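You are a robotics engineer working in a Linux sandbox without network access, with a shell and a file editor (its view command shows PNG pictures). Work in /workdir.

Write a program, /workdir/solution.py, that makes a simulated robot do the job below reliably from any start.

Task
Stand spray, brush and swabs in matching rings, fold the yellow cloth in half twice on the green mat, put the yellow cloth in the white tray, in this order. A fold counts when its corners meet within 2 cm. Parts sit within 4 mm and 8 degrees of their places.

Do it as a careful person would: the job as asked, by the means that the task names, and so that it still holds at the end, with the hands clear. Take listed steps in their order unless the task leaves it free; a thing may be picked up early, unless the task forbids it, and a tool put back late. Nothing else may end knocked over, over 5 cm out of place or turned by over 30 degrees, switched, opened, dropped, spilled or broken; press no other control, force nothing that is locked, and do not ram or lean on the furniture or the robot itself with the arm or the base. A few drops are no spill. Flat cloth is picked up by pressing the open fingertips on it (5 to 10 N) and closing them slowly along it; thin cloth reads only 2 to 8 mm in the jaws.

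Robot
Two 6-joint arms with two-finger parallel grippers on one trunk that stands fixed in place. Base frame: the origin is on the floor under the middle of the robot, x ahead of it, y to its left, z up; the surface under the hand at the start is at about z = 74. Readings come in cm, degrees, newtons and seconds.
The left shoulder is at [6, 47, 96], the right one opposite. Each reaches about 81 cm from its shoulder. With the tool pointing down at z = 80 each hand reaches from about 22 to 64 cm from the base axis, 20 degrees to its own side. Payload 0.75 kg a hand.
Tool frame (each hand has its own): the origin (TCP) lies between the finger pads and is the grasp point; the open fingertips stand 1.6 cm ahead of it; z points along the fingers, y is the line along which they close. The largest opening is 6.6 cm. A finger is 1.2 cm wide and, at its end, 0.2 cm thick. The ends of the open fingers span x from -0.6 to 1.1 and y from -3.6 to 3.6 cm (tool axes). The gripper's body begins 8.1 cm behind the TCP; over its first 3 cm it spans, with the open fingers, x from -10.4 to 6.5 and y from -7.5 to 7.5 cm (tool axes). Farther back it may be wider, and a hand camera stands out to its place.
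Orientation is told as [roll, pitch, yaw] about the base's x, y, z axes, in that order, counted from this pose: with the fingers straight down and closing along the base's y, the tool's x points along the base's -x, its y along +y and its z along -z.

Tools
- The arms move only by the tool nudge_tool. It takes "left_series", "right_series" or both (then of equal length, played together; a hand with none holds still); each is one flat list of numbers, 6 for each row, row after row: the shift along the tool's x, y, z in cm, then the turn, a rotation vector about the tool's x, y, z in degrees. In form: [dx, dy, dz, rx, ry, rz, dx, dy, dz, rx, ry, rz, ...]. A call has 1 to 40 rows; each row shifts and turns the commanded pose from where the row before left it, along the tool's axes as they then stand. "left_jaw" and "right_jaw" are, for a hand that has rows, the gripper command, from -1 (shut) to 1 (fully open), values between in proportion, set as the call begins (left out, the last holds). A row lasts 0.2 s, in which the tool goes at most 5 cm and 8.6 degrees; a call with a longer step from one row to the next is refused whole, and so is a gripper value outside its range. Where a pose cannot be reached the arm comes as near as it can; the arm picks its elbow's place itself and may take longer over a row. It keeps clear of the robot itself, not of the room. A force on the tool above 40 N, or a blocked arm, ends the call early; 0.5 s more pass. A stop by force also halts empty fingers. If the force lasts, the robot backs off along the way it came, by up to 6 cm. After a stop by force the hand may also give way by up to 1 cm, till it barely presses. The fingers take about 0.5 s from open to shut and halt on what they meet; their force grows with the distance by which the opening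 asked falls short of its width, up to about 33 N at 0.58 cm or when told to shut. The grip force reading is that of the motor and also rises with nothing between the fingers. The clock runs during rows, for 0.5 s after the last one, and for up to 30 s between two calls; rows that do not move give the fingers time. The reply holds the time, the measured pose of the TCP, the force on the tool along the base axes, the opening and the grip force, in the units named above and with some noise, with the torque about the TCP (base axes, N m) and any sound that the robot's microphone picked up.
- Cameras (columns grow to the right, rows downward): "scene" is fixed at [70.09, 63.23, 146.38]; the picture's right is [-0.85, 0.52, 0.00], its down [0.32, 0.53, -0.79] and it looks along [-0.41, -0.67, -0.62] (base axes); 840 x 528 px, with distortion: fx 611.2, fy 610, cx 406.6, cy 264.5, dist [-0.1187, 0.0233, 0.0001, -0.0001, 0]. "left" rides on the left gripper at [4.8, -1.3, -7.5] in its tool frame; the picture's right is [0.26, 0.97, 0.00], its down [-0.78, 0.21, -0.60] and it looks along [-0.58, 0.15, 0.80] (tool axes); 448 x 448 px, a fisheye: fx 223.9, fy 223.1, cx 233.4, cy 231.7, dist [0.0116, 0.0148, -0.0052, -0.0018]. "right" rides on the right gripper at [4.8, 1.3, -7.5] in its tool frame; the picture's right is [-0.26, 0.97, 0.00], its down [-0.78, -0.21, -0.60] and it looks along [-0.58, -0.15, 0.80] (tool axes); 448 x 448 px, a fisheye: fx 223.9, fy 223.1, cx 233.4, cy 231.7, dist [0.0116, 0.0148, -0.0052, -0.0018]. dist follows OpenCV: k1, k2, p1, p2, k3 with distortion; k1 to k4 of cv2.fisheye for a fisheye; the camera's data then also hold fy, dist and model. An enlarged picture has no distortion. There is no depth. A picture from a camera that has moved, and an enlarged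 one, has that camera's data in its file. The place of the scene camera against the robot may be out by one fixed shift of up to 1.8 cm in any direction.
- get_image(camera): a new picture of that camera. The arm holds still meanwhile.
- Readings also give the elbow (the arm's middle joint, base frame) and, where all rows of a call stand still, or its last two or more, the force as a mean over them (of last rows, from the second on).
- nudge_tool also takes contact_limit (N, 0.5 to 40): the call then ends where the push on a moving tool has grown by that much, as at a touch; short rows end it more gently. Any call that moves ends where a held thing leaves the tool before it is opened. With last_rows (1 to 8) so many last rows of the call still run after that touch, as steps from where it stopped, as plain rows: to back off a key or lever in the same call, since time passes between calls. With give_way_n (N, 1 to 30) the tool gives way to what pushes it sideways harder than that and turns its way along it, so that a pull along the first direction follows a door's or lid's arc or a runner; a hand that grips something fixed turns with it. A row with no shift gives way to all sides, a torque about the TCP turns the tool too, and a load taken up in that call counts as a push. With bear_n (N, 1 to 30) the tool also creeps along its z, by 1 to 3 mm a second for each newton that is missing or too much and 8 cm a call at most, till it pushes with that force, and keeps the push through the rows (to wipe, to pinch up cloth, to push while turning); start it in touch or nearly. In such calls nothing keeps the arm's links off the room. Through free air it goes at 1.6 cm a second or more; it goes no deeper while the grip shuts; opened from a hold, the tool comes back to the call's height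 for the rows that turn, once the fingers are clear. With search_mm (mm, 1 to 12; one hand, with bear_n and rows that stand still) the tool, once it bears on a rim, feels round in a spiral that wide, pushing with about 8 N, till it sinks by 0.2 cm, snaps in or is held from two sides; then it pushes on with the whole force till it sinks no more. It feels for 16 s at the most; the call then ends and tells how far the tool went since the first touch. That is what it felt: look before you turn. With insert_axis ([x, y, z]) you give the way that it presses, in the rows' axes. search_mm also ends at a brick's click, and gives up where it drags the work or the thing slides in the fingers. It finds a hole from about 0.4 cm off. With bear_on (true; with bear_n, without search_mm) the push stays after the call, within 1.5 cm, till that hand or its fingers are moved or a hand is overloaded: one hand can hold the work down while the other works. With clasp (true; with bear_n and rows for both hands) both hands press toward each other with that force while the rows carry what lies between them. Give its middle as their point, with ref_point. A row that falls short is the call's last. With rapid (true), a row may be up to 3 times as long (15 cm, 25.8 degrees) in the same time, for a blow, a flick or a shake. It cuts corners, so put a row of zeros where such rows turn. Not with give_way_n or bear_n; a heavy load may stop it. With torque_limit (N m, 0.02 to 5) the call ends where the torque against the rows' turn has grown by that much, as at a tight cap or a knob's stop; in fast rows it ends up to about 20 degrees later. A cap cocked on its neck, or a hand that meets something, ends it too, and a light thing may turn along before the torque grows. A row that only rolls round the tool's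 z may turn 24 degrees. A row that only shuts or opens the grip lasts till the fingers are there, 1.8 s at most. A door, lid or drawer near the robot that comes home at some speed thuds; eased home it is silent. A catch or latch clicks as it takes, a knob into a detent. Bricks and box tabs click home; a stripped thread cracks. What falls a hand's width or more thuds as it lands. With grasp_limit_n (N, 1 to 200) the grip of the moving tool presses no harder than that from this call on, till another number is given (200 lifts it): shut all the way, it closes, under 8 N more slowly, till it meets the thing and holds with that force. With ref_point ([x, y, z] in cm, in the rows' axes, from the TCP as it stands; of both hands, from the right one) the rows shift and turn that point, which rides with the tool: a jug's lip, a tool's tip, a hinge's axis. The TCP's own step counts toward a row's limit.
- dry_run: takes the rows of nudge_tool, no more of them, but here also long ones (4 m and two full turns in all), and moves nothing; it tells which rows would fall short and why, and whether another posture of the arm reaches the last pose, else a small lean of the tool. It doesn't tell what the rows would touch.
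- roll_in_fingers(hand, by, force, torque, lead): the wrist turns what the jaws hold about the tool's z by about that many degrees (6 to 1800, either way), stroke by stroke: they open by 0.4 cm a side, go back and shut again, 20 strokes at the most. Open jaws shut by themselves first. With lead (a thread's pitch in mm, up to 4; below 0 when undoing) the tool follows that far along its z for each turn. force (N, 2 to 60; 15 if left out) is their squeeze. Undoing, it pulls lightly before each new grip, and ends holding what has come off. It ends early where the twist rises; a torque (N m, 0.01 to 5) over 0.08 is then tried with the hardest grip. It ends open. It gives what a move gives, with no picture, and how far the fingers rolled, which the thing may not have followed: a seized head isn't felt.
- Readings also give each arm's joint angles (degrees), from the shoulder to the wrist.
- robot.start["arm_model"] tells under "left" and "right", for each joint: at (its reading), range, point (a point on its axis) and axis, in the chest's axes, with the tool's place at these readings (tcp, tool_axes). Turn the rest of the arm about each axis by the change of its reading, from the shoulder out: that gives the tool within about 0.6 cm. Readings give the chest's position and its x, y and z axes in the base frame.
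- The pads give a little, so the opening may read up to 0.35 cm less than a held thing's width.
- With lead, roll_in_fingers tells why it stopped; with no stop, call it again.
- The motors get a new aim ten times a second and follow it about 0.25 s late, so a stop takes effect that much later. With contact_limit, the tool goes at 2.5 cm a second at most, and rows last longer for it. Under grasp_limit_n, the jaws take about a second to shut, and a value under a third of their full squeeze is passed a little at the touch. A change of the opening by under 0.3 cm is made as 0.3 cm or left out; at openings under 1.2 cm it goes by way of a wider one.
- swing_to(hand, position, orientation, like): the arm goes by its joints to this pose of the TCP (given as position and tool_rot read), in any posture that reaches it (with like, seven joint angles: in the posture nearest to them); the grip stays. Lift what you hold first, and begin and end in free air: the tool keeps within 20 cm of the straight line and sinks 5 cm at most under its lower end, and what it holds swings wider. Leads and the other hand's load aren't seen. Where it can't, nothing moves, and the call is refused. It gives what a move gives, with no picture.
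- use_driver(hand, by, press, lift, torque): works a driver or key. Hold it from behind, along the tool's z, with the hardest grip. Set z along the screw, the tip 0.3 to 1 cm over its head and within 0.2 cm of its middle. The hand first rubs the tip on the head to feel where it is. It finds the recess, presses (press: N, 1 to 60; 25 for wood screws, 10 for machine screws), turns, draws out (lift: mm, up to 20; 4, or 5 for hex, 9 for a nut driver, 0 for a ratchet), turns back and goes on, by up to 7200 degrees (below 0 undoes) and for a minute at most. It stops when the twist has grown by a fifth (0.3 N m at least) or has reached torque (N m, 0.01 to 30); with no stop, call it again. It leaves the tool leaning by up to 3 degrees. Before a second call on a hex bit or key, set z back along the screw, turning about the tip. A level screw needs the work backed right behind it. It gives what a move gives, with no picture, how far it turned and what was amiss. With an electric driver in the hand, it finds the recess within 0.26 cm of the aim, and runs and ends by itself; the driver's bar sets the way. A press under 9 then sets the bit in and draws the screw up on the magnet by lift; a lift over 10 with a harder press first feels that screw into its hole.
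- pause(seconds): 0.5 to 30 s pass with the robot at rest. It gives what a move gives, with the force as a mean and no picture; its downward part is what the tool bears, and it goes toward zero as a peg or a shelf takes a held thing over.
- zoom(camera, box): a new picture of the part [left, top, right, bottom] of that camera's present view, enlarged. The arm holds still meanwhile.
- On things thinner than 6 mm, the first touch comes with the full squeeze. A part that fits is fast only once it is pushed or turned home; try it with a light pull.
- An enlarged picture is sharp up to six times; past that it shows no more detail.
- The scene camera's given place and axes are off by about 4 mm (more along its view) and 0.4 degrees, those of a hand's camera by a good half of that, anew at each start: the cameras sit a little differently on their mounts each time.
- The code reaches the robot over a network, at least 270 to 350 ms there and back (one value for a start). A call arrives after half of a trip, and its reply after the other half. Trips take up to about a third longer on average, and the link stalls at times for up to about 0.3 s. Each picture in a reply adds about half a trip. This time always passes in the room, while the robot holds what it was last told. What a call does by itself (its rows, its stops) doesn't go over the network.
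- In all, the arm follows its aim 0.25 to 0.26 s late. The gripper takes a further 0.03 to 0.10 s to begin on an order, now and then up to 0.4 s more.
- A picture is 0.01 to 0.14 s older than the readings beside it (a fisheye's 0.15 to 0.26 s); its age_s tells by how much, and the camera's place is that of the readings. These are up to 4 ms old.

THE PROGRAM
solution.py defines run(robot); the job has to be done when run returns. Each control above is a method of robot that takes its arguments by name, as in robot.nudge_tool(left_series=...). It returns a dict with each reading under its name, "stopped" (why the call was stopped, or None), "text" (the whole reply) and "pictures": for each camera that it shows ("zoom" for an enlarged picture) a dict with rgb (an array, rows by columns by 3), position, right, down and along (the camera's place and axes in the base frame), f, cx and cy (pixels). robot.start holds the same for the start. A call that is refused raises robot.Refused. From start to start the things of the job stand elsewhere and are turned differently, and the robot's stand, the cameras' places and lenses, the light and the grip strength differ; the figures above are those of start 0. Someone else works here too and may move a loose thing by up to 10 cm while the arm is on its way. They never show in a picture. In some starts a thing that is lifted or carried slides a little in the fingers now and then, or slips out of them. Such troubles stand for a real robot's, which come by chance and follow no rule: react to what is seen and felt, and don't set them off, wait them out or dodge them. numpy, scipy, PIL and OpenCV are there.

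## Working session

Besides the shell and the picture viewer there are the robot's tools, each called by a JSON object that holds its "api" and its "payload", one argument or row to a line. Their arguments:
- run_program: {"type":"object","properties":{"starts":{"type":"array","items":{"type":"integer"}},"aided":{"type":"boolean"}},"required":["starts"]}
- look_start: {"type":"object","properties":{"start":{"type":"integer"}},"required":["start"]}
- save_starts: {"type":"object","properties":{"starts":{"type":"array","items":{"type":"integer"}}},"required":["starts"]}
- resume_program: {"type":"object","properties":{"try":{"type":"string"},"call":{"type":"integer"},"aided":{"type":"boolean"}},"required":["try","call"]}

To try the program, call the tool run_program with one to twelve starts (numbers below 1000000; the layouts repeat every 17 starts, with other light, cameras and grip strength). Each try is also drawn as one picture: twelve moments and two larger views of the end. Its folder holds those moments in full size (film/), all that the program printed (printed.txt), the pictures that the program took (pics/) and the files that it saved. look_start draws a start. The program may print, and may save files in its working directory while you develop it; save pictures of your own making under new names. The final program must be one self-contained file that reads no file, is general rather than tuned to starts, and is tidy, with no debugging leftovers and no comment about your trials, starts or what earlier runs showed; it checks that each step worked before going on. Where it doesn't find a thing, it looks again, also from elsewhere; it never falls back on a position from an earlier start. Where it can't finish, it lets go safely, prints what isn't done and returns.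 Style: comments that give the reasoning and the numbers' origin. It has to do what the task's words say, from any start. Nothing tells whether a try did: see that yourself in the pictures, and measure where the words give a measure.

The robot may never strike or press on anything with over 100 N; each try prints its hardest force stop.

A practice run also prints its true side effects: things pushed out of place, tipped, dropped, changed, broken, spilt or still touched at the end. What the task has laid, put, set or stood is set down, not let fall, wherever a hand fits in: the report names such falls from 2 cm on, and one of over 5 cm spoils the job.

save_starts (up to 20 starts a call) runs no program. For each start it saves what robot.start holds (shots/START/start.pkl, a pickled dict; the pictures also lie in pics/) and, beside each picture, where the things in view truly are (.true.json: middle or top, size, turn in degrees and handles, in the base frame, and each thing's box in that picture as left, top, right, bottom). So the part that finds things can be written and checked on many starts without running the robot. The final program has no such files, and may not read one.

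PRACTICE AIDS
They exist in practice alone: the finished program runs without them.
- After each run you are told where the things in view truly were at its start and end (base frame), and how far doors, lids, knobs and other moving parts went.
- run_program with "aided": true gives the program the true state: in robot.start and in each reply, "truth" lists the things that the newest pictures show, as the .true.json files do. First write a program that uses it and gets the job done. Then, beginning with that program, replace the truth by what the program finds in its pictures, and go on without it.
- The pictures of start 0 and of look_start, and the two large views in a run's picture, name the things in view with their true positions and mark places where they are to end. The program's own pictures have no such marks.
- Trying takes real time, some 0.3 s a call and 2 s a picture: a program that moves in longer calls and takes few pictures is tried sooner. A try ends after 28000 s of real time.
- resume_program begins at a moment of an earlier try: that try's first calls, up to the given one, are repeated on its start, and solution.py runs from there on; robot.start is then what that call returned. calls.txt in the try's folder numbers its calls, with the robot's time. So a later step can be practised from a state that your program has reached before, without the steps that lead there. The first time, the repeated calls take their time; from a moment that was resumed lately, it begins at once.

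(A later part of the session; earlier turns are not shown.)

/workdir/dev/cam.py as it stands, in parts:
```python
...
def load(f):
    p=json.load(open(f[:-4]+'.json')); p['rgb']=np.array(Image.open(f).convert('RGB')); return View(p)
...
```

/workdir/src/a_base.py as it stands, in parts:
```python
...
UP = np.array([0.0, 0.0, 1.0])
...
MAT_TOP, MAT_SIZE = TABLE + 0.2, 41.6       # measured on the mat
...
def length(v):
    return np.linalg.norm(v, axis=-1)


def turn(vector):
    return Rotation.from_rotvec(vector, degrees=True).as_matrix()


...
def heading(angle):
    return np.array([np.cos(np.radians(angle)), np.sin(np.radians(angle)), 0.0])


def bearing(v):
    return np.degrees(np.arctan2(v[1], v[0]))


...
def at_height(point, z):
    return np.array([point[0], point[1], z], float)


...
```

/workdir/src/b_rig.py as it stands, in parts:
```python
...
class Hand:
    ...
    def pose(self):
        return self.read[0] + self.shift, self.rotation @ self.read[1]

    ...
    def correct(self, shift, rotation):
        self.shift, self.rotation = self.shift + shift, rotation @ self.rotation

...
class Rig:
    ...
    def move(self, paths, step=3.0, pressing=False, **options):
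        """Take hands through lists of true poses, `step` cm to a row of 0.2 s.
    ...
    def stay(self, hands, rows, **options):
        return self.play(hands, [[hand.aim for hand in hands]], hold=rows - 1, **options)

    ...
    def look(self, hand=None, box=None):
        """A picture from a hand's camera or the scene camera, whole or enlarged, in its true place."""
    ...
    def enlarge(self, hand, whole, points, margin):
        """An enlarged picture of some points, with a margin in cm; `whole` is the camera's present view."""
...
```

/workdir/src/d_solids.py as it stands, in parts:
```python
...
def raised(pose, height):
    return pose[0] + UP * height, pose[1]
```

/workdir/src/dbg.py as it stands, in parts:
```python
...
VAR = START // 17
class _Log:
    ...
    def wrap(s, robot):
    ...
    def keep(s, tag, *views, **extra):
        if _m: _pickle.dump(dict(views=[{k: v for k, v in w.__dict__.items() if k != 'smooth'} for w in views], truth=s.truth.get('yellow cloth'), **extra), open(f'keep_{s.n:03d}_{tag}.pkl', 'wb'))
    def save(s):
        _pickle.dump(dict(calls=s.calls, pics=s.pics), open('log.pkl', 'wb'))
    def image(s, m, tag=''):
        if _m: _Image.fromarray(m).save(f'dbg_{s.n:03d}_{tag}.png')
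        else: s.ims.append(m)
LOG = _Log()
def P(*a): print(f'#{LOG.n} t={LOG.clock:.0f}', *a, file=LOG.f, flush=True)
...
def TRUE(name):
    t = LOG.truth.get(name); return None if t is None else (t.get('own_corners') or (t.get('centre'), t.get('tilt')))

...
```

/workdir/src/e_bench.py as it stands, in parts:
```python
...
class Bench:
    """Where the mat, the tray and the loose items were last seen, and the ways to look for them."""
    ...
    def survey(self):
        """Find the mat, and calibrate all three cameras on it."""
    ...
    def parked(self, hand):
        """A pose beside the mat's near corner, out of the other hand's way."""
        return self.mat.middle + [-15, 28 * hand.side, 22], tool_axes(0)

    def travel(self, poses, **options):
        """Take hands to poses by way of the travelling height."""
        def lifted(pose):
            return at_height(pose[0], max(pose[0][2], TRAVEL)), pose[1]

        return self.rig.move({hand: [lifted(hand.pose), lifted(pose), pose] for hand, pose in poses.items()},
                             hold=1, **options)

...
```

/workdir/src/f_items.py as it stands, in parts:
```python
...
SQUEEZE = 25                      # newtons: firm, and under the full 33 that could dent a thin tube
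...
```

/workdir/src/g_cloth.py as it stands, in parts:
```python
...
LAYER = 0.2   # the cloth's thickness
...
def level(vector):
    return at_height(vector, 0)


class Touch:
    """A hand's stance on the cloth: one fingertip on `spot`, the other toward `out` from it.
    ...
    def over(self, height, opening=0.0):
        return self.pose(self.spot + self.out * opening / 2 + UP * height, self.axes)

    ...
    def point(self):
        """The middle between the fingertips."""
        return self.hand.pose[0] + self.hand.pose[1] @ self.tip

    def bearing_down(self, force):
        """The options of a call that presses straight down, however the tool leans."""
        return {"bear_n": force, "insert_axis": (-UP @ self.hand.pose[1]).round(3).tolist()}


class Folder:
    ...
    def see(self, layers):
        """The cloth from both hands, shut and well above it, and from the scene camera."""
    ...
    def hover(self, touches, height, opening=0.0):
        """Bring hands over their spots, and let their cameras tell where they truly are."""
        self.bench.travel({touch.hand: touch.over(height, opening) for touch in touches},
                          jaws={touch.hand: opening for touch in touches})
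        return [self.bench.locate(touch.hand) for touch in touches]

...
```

View /tmp/m.png

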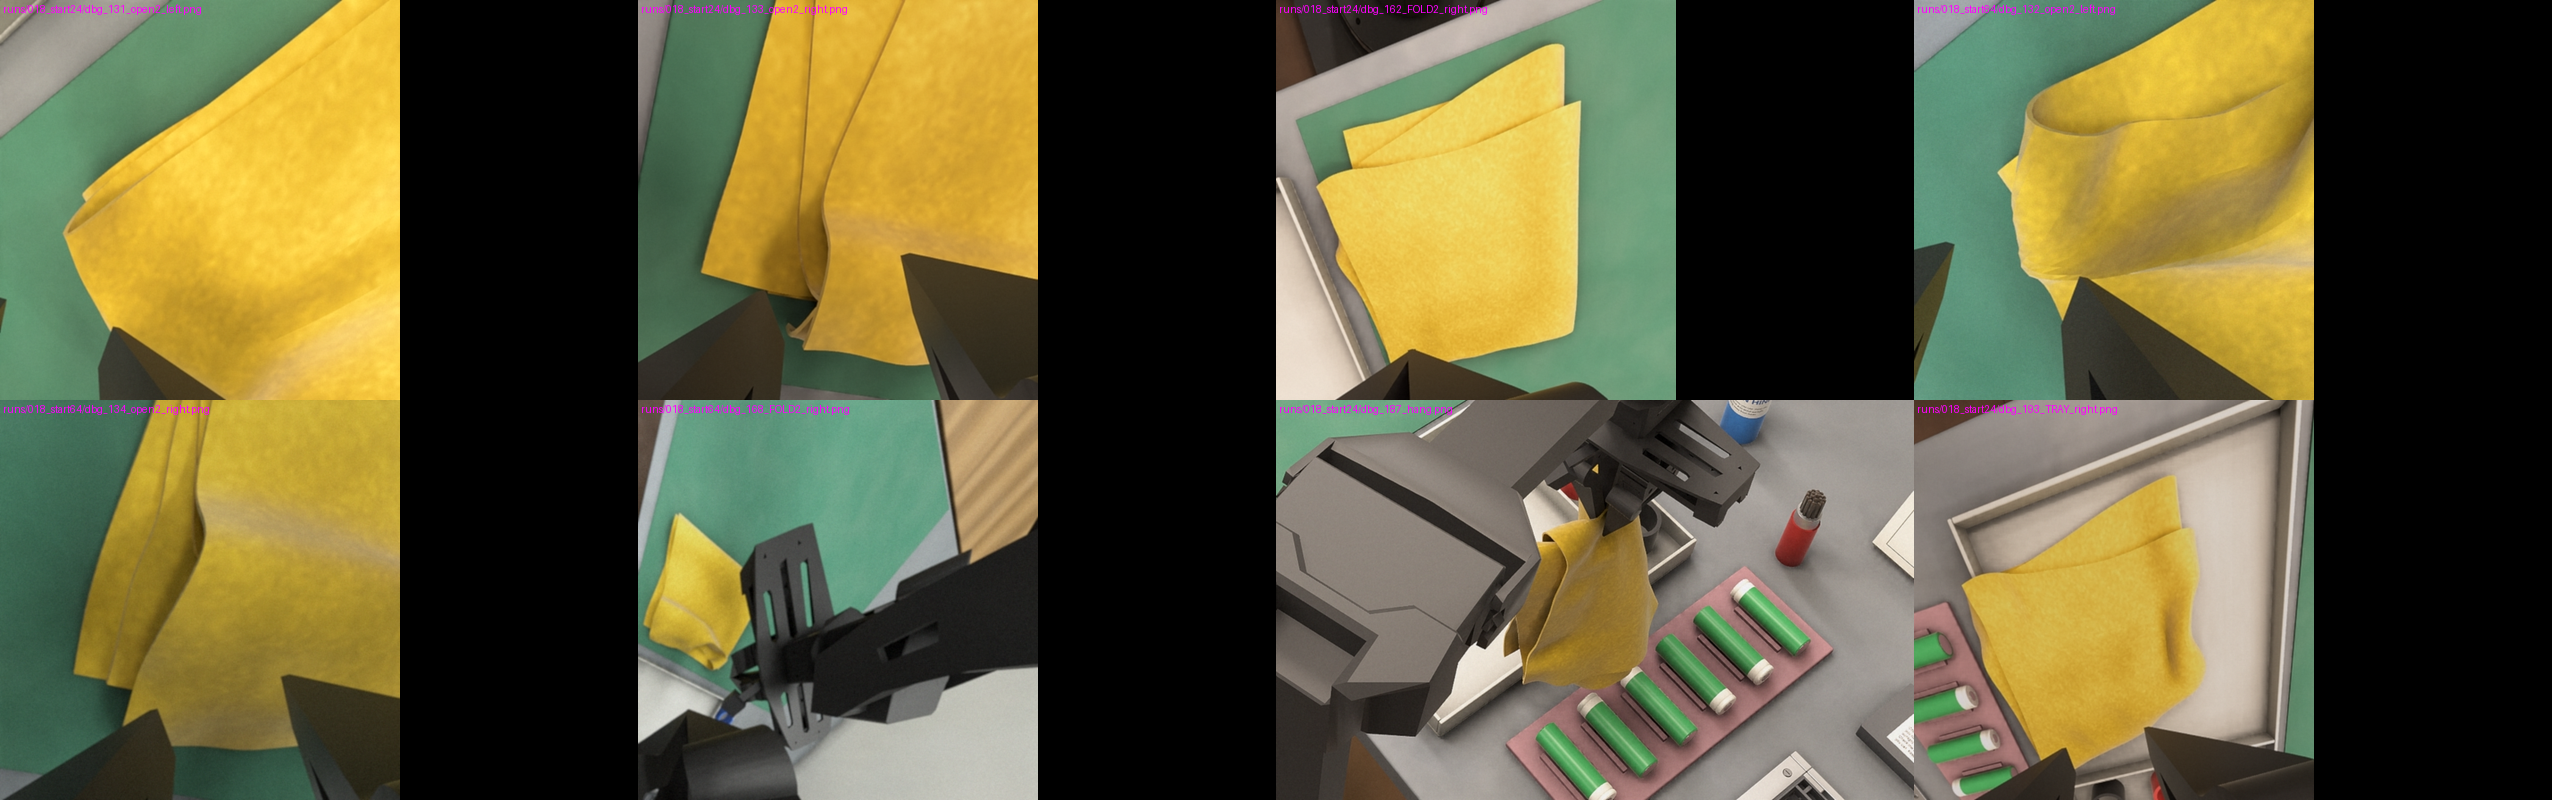

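View /tmp/m2.png

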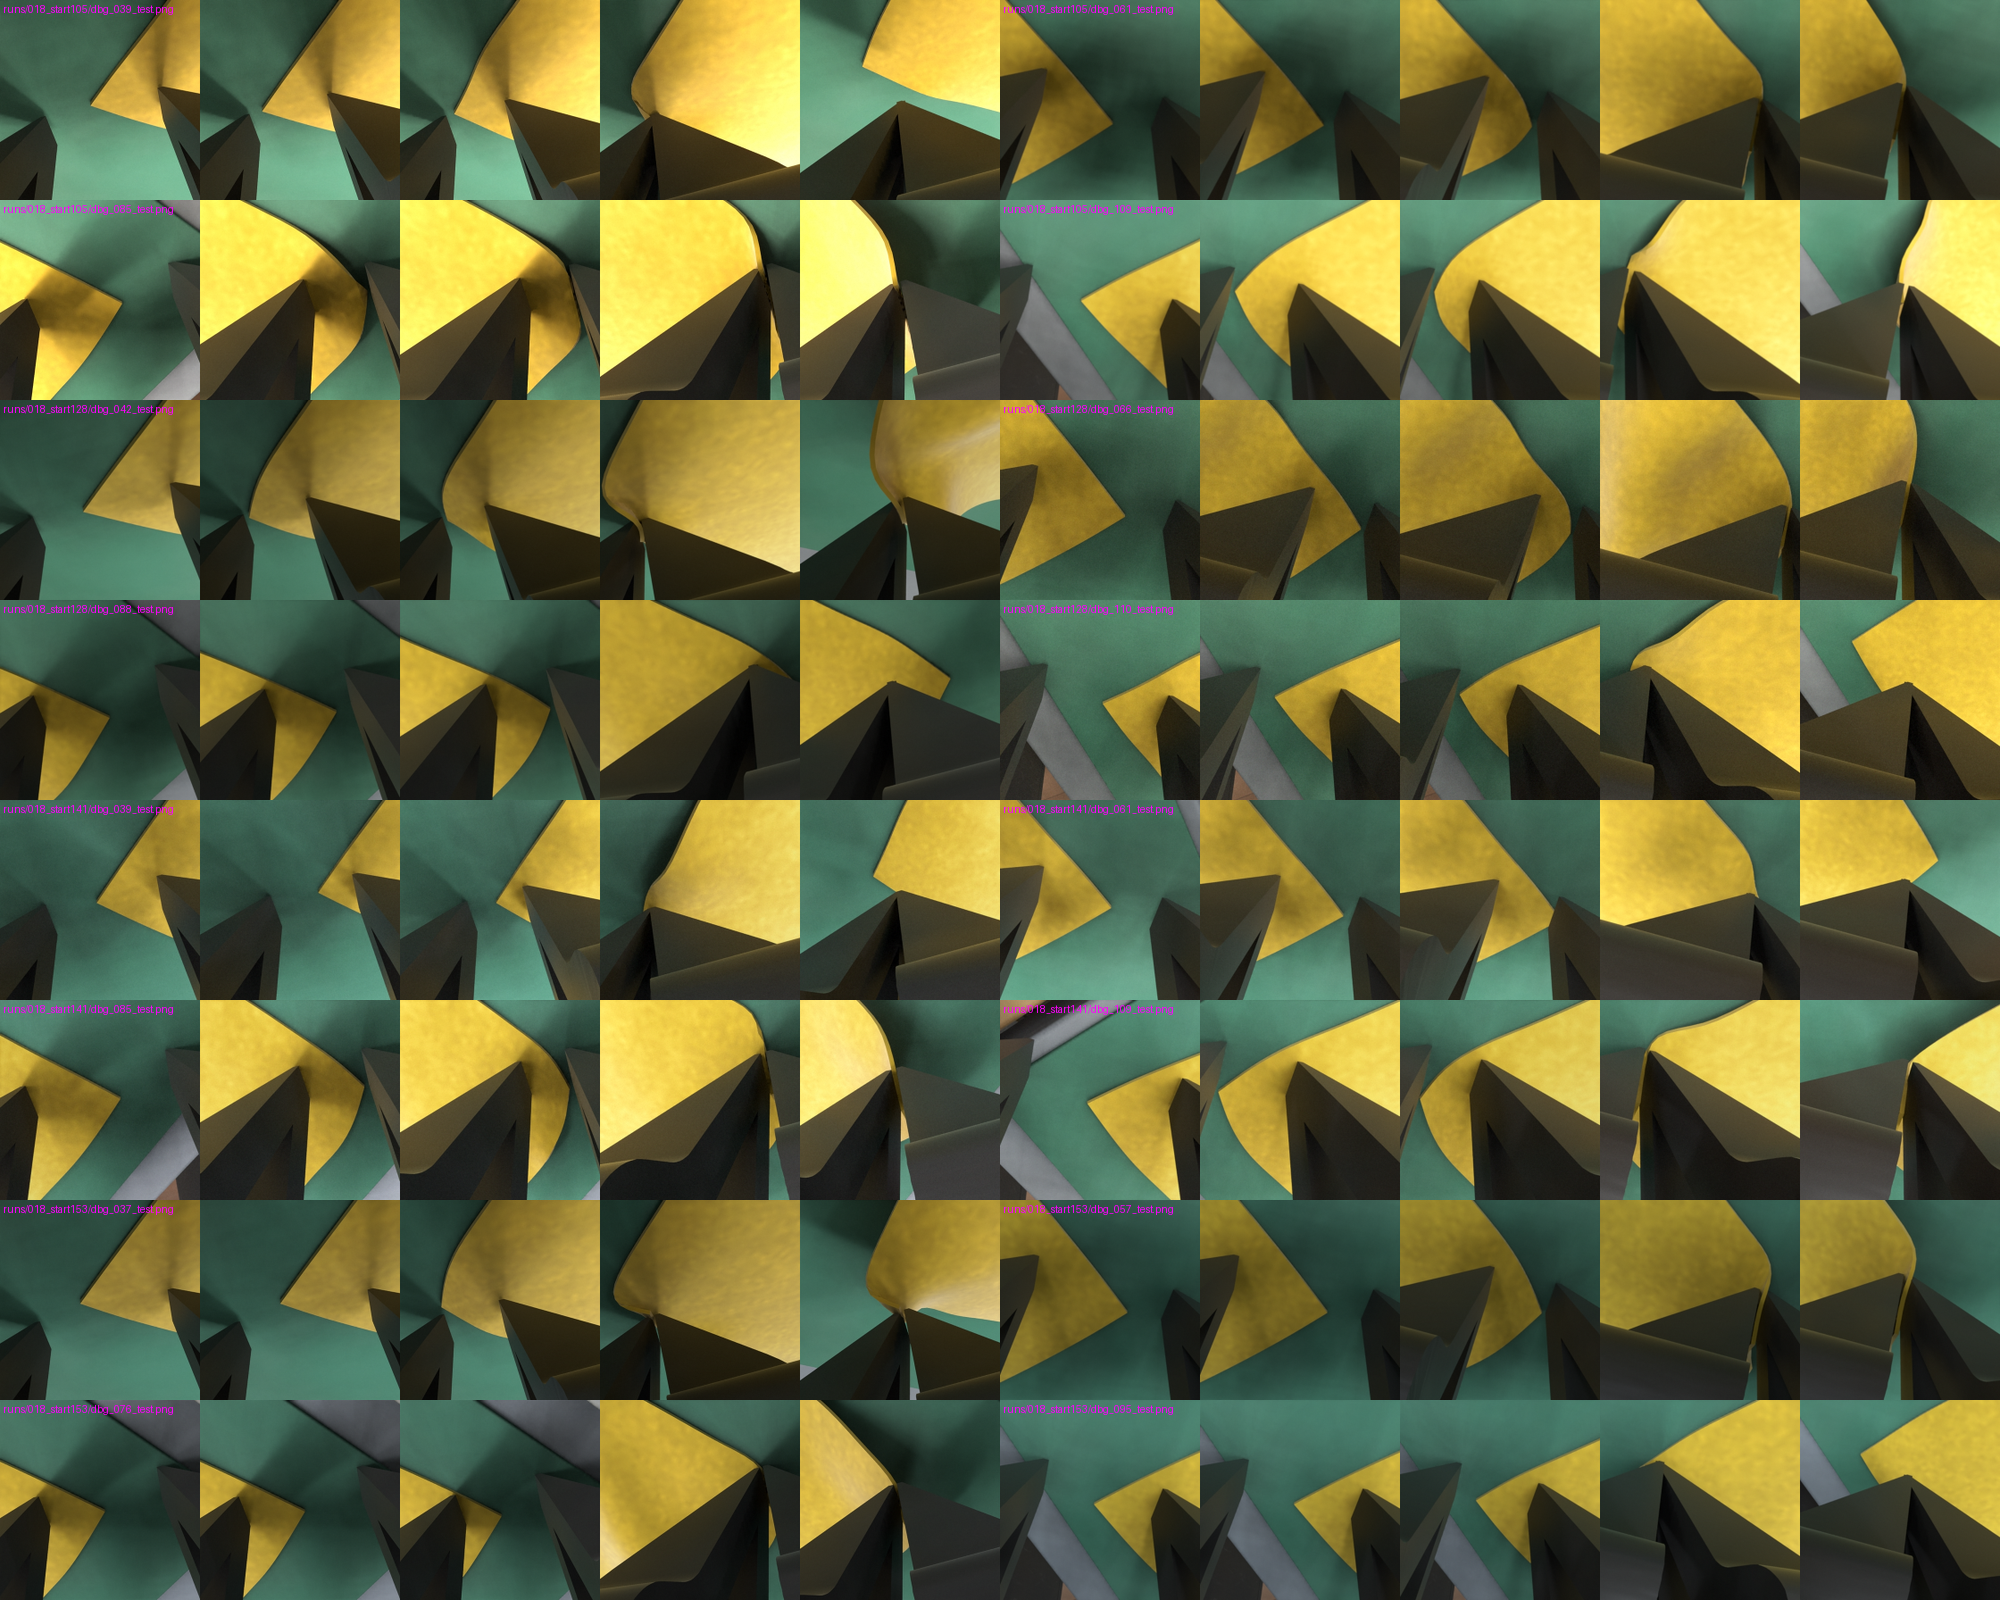

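```bash
cd /workdir; python3 - <<'E'
import pickle,json,glob
d=pickle.load(open('runs/018_start24/keep_162_FOLD2_right.pkl','rb')); print(d['truth'])
for s in range(17):
    f=glob.glob(f'shots/{s}/pics/*scene*.true.json') or glob.glob(f'shots/{s}/*scene*.true.json')
    t=json.load(open(f[0])); t=t if isinstance(t,list) else t.get('things',t)
    o={x['name']:x for x in t}
    c=o['yellow cloth']; m=o['green mat']
    print(s,c.get('own_corners'), m.get('centre') or m.get('top'), [ (o[n].get('centre') or o[n].get('top'))[:2] for n in ('screen spray','dust brush','swab tube') if n in o])
E
grep -n "" runs/018_start24/out.txt | sed -n '30,60p' | cut -c1-170
```

```text
{'name': 'yellow cloth', 'centre': [36.6, -4.3, 74.7], 'corners': [[27.7, 3.1, 74.3], [29.8, -12.9, 75.5], [44.9, -12.2, 75.4], [44.6, 3.8, 75.0]], 'top_z': 76.2, 'own_corners': [[29.8, -12.9, 75.5], [29.6, -10.4, 74.3], [27.6, -10.3, 74.5], [31.0, -11.5, 74.3]], 'lies_open': 0.29}
0 [[27.6, 22.0, 74.3], [31.1, -10.2, 74.3], [63.3, -7.4, 74.3], [59.8, 24.8, 74.3]] [47.3, 8.0, 74.2] [[61.4, -45.0], [69.0, -16.5], [67.9, -31.0]]
1 [[29.6, 26.9, 74.3], [29.3, -5.4, 74.3], [61.6, -6.2, 74.3], [61.8, 26.1, 74.3]] [47.3, 8.0, 74.2] [[67.2, -24.4], [61.3, -25.4], [62.6, -31.8]]
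2 [[31.9, 13.1, 74.3], [35.9, -18.9, 74.3], [68.0, -15.5, 74.3], [64.0, 16.5, 74.3]] [47.3, -2.0, 74.2] [[71.4, -23.9], [58.7, -35.9], [58.8, -26.3]]
3 [[26.7, 22.7, 74.3], [30.0, -9.4, 74.3], [62.2, -6.9, 74.3], [58.9, 25.3, 74.3]] [47.3, 8.0, 74.2] [[63.0, -22.0], [58.3, -20.8], [67.3, -28.1]]
4 [[29.7, 21.9, 74.3], [32.0, -10.4, 74.3], [64.2, -8.8, 74.3], [62.0, 23.4, 74.3]] [47.3, 3.0, 74.2] [[63.7, -40.5], [59.7, -25.6], [68.8, -22.5]]
5 [[29.2, 10.5, 74.3], [35.2, -21.3, 74.3], [67.0, -16.0, 74.3], [61.1, 15.8, 74.3]] [47.3, -2.0, 74.2] [[72.9, -24.1], [60.4, -28.3], [61.7, -41.7]]
6 [[30.7, 19.5, 74.3], [34.2, -12.6, 74.3], [66.4, -9.7, 74.3], [62.9, 22.4, 74.3]] [47.3, 8.0, 74.2] [[61.7, -24.2], [62.6, -29.8], [70.8, -25.1]]
7 [[32.6, 24.6, 74.3], [32.7, -7.7, 74.3], [65.0, -8.3, 74.3], [64.9, 24.0, 74.3]] [47.3, 8.0, 74.2] [[67.1, -28.9], [61.1, -39.8], [60.5, -25.8]]
8 [[28.0, 21.3, 74.3], [30.7, -10.9, 74.3], [62.9, -8.9, 74.3], [60.3, 23.3, 74.3]] [47.3, 8.0, 74.2] [[59.1, -27.2], [71.4, -20.6], [63.7, -17.4]]
9 [[26.7, 25.9, 74.3], [30.1, -6.2, 74.3], [62.2, -3.5, 74.3], [58.8, 28.6, 74.3]] [47.3, 8.0, 74.2] [[60.0, -22.8], [60.8, -35.2], [68.4, -33.7]]
10 [[27.6, 23.0, 74.3], [29.9, -9.2, 74.3], [62.2, -7.5, 74.3], [59.8, 24.7, 74.3]] [47.3, 8.0, 74.2] [[68.1, -14.7], [72.3, -28.3], [62.2, -30.9]]
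11 [[26.5, 21.6, 74.3], [31.0, -10.4, 74.3], [63.0, -6.6, 74.3], [58.5, 25.4, 74.3]] [47.3, 8.0, 74.2] [[59.4, -21.9], [61.1, -36.8], [58.9, -27.8]]
12 [[30.0, 21.7, 74.3], [34.9, -10.2, 74.3], [66.9, -5.9, 74.3], [62.0, 26.0, 74.3]] [47.3, 8.0, 74.2] [[67.5, -30.7], [62.3, -31.6], [62.9, -17.7]]
13 [[27.6, 21.0, 74.3], [30.5, -11.2, 74.3], [62.7, -9.0, 74.3], [59.8, 23.2, 74.3]] [47.3, 8.0, 74.2] [[66.5, -18.6], [65.7, -30.4], [60.9, -41.2]]
14 [[28.2, 21.4, 74.3], [31.5, -10.8, 74.3], [63.7, -8.1, 74.3], [60.4, 24.0, 74.3]] [47.3, 8.0, 74.2] [[63.2, -22.1], [67.5, -30.3], [58.9, -28.6]]
15 [[29.2, 16.6, 74.3], [30.3, -15.7, 74.3], [62.6, -15.3, 74.3], [61.5, 17.0, 74.3]] [47.3, -2.0, 74.2] [[65.6, -42.1], [62.4, -29.7], [59.4, -42.3]]
16 [[27.3, 21.2, 74.3], [30.4, -11.0, 74.3], [62.6, -8.6, 74.3], [59.5, 23.6, 74.3]] [47.3, 8.0, 74.2] [[60.2, -24.7], [66.1, -20.2], [71.7, -24.4]]
30:#41 t=61   jaws left 2.62 [ 0.43  0.45 -0.12] [10.4, -0.8, 10.3]
31:#42 t=62   jaws left 1.56 [ 0.4   0.44 -0.06] [10.2, 0.1, 8.1]
32:#43 t=64   jaws left 0.15 [ 0.25  0.16 -0.02] [13.6, -0.5, 8.7]
33:#44 t=65 PINCHED left 0 4 0.15 inset err [ 0.13 -0.23  0.  ] drift [ 0.28  0.2  -0.02]
34:#47 t=71 locate left [ 0.18 -0.03 -0.12] [0.96 0.18 1.02] 353
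35:#47 t=71   bottom left [0.53 0.07 0.  ] 0.15
36:#48 t=71 locate right [-0.05 -0.09  0.12] [-0.05  0.14  0.02] 317
37:#48 t=71   bottom right [ 0.29 -0.39  0.  ] 0.19
38:#51 t=76 locate left [ 0.2   0.   -0.08] [ 1.01 -0.23  1.05] 136
39:#51 t=76   bottom left None 0.15
40:#52 t=76 locate right [-0.11 -0.06  0.07] [0.38 0.26 0.02] 144
41:#52 t=76   bottom right None 0.19
42:#54 t=80   at [ 0.03 -0.01 -0.23] [-0.02  0.13  0.16]
43:#55 t=80   end1 [[28.9, 21.8, 74.3], [29.6, -10.4, 74.3], [30.5, -8.3, 75.9], [30.4, 20.3, 74.8]] top 76.2 dL [ 1.5 -1.5  0.5] dR [0.9 2.1 1.6] dB [-0.7 32.2  0. ] max
44:#61 t=84   open1 [[28.9, 21.8, 74.3], [29.6, -10.4, 74.3], [29.2, -9.8, 75.2], [30.6, 20.3, 75.2]] top 75.7 dL [ 1.7 -1.5  0.9] dR [-0.4  0.6  0.9] dB [-0.7 32.2  0. ]
45:#63 t=90 locate left [ 0.02 -0.    0.05] [0.12 0.09 0.07] 113
46:#64 t=92   near left [-0.16 -0.13  0.06]
47:#65 t=95   touch left [-0.18 -0.11 -0.37] [-0.9, 2.6, 12.0]
48:#66 t=96   jaws left 1.29 [ 0.31 -0.34 -0.08] [4.8, -4.4, 12.5]
49:#67 t=97   jaws left 2.24 [-0.03  0.04 -0.05] [5.3, -6.6, 6.3]
50:#68 t=99   jaws left 3.13 [-0.05  0.08 -0.03] [4.2, -4.0, 7.6]
51:#69 t=100   jaws left 4.08 [-0.05  0.07  0.01] [6.0, -6.1, 5.4]
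52:#70 t=102   jaws left 4.91 [ 0.07 -0.07  0.02] [4.9, -4.9, 6.3]
53:#73 t=106 locate right [-0.03  0.    0.02] [ 0.07  0.04 -0.05] 142
54:#74 t=109   near right [-0.1  -0.1  -0.11]
55:#75 t=112   touch right [-0.03 -0.04 -0.25] [-1.5, -3.4, 9.3]
56:#76 t=113   jaws right 1.26 [ 0.3   0.37 -0.04] [5.2, 8.5, 7.3]
57:#77 t=114   jaws right 2.18 [ 0.07 -0.03 -0.02] [6.1, 7.9, 7.8]
58:#78 t=116   jaws right 3.13 [ 0.06 -0.08 -0.03] [5.5, 7.2, 5.8]
59:#79 t=118   jaws right 3.88 [-0.1  -0.15  0.01] [5.6, 4.3, 6.9]
60:#80 t=119   jaws right 4.91 [0.09 0.09 0.02] [6.1, 7.7, 6.6]
```

```bash
cd /workdir/src; cp x_fold.py old/x_fold_018.py; cat > x_hang.py <<'E'
def CLOTH(rig, tag, hands=(), pts=None, m=4):
    for h in hands:
        v = rig.look(h); z = rig.enlarge(h, v, [h.pose[0] + h.pose[1][:, 2] * 1.3] if pts is None else [pts[h]], m); LOG.image(z.rgb, tag.strip() + '_' + h.name); LOG.keep(tag.strip() + '_' + h.name, v, z)
    if not hands: rig.look()
    c = np.array(TRUE('yellow cloth')); t = LOG.truth['yellow cloth']
    P(tag, 'c', t['centre'], 'top', t['top_z'], 'c0', c[0], '3-0', (c[3] - c[0]).round(1), '2-1', (c[2] - c[1]).round(1), '0-1', (c[0] - c[1]).round(1), 'max %.1f' % max(length(a - b) for a in c for b in c))
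    return c

def SCENE(rig, tag, point, m=18):
    v = rig.look(); LOG.image(rig.enlarge(None, v, [point], m).rgb, tag); CLOTH(rig, '  ' + tag)

def nip(F, hands, middles, along, w, force, layers, step=0.8):
    rig = F.rig
    ts = [Touch(h, at_height(m - along * w / 2, MAT_TOP + layers * LAYER), along) for h, m in zip(hands, middles)]
    F.hover(ts, 4, w)
    rig.move({t.hand: [t.over(1.5, w), t.over(-0.2, w)] for t in ts}, step=0.6, pressing=True)
    opt = ts[0].bearing_down(force) if len(ts) == 1 else dict(bear_n=force)
    rig.stay(hands, 8, **opt)
    for t in ts: t.hand.correct(UP * (t.spot[2] - 0.1 - t.point[2]), np.eye(3))
    P('  pressed', *[(t.lean, level(t.point - m)) for t, m in zip(ts, middles)])
    for o in list(np.arange(w - step, 1.2, -step)) + [0]:
        rig.stay(hands, 2, jaws={h: o for h in hands}, grasp_limit_n=SQUEEZE, **opt)
    rig.stay(hands, 2, jaws={h: 0 for h in hands})
    P('NIP', *[(t.hand.opening, level(t.point - m)) for t, m in zip(ts, middles)])
    for h in hands: h.goal = h.read
    return ts

def lay(F, ts, ends, axes, u, hang, extra, power, tag, clear=1.0):
    rig = F.rig; high = ends[0][2] + hang + clear
    rig.move({t.hand: [t.pose(at_height(t.point, high), t.axes)] for t in ts}, step=1.2, hold=1)
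    SCENE(rig, 'up' + tag, np.mean([t.point for t in ts], 0) - UP * 6)
    P('  gaps', *[t.hand.opening for t in ts])
    rig.move({t.hand: [t.pose(at_height(e - u * (hang + extra), high), a)] for t, e, a in zip(ts, ends, axes)}, step=1.5, hold=1)
    s = np.linspace(0, 1, 13)
    def path(t, e, a, ss): return [t.pose(e - u * (hang + extra) * (1 - x) + UP * (hang + clear) * (1 - x ** power), a) for x in ss]
    rig.move({t.hand: path(t, e, a, s[1:7]) for t, e, a in zip(ts, ends, axes)}, step=1.2, hold=1)
    SCENE(rig, 'half' + tag, np.mean([t.point for t in ts], 0) - UP * 4)
    rig.move({t.hand: path(t, e, a, s[7:]) for t, e, a in zip(ts, ends, axes)}, step=1.2, hold=1)
    CLOTH(rig, '  down' + tag)
    rig.stay([t.hand for t in ts], 2, jaws={t.hand: 1.6 for t in ts})
    rig.move({t.hand: [raised(t.hand.pose, 4)] for t in ts}, step=1.0)

def run(robot):
    robot = LOG.wrap(robot)
    try:
        V = dict(w1=(3.0, 4.5)[VAR % 2], inset=(2.0, 4.0)[VAR // 2 % 2], power=(1.0, 1.6, 1.3)[VAR % 3], w2=(6.2, 4.0)[VAR // 3 % 2], f2=(8, 14)[VAR % 2], x2=(0, -3.5)[VAR // 6 % 2]); P('V', V)
        bench = Bench(robot); bench.survey(); rig = bench.rig; mat = bench.mat
        F = Folder(bench); sheet = F.see(1); hands = rig.hands; L, R = hands
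        away, left = heading(mat.yaw), heading(mat.yaw + 90); cs = sheet.corners
        mids = [(cs[0] + cs[3]) / 2 - sheet.left * V['inset'], (cs[1] + cs[2]) / 2 + sheet.left * V['inset']]
        ts = nip(F, hands, mids, sheet.away, V['w1'], 7, 1)
        half = length(ts[0].point - ts[1].point) / 2; yaw = wrap(mat.yaw - bearing(ts[0].point - ts[1].point) + 90)
        ends = [mat.middle + away * 0.5 + left * half * h.side + UP * 0.6 for h in hands]
        lay(F, ts, ends, [turn(UP * yaw) @ t.axes for t in ts], away, 16.1 - V['w1'] / 2, 5, V['power'], '1')
        sheet = F.see(2); CLOTH(rig, 'FOLD1', hands, dict(zip(hands, [(sheet.corners[0] + sheet.corners[3]) / 2, (sheet.corners[1] + sheet.corners[2]) / 2])), 10)
        bench.travel({L: bench.parked(L)}, step=4.0)
        ts = nip(F, [R], [sheet.middle + sheet.away * V['x2']], sheet.left, V['w2'], V['f2'], 2)
        lay(F, ts, [at_height(sheet.middle + sheet.away * V['x2'] - left * 9, MAT_TOP + 0.9)], [ts[0].axes], -left, 16.1 - V['w2'] / 2, 5, V['power'], '2')
        sheet = F.see(4); CLOTH(rig, 'FOLD2', [R], {R: sheet.middle}, 11)
    except Exception as e:
        import traceback; P('TROUBLE', traceback.format_exc()[-700:])
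    finally:
        LOG.save()
E
./mk.sh b_rig.py c_mat.py d_solids.py e_bench.py f_items.py g_cloth.py x_hang.py; python3 -c "
L=[0,7,4,13,2,15,3,9,5,0,7,4]
print([17*v+l for v,l in enumerate(L)])"
```

```text
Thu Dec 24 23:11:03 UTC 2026
[0, 24, 38, 64, 70, 100, 105, 128, 141, 153, 177, 191]
```

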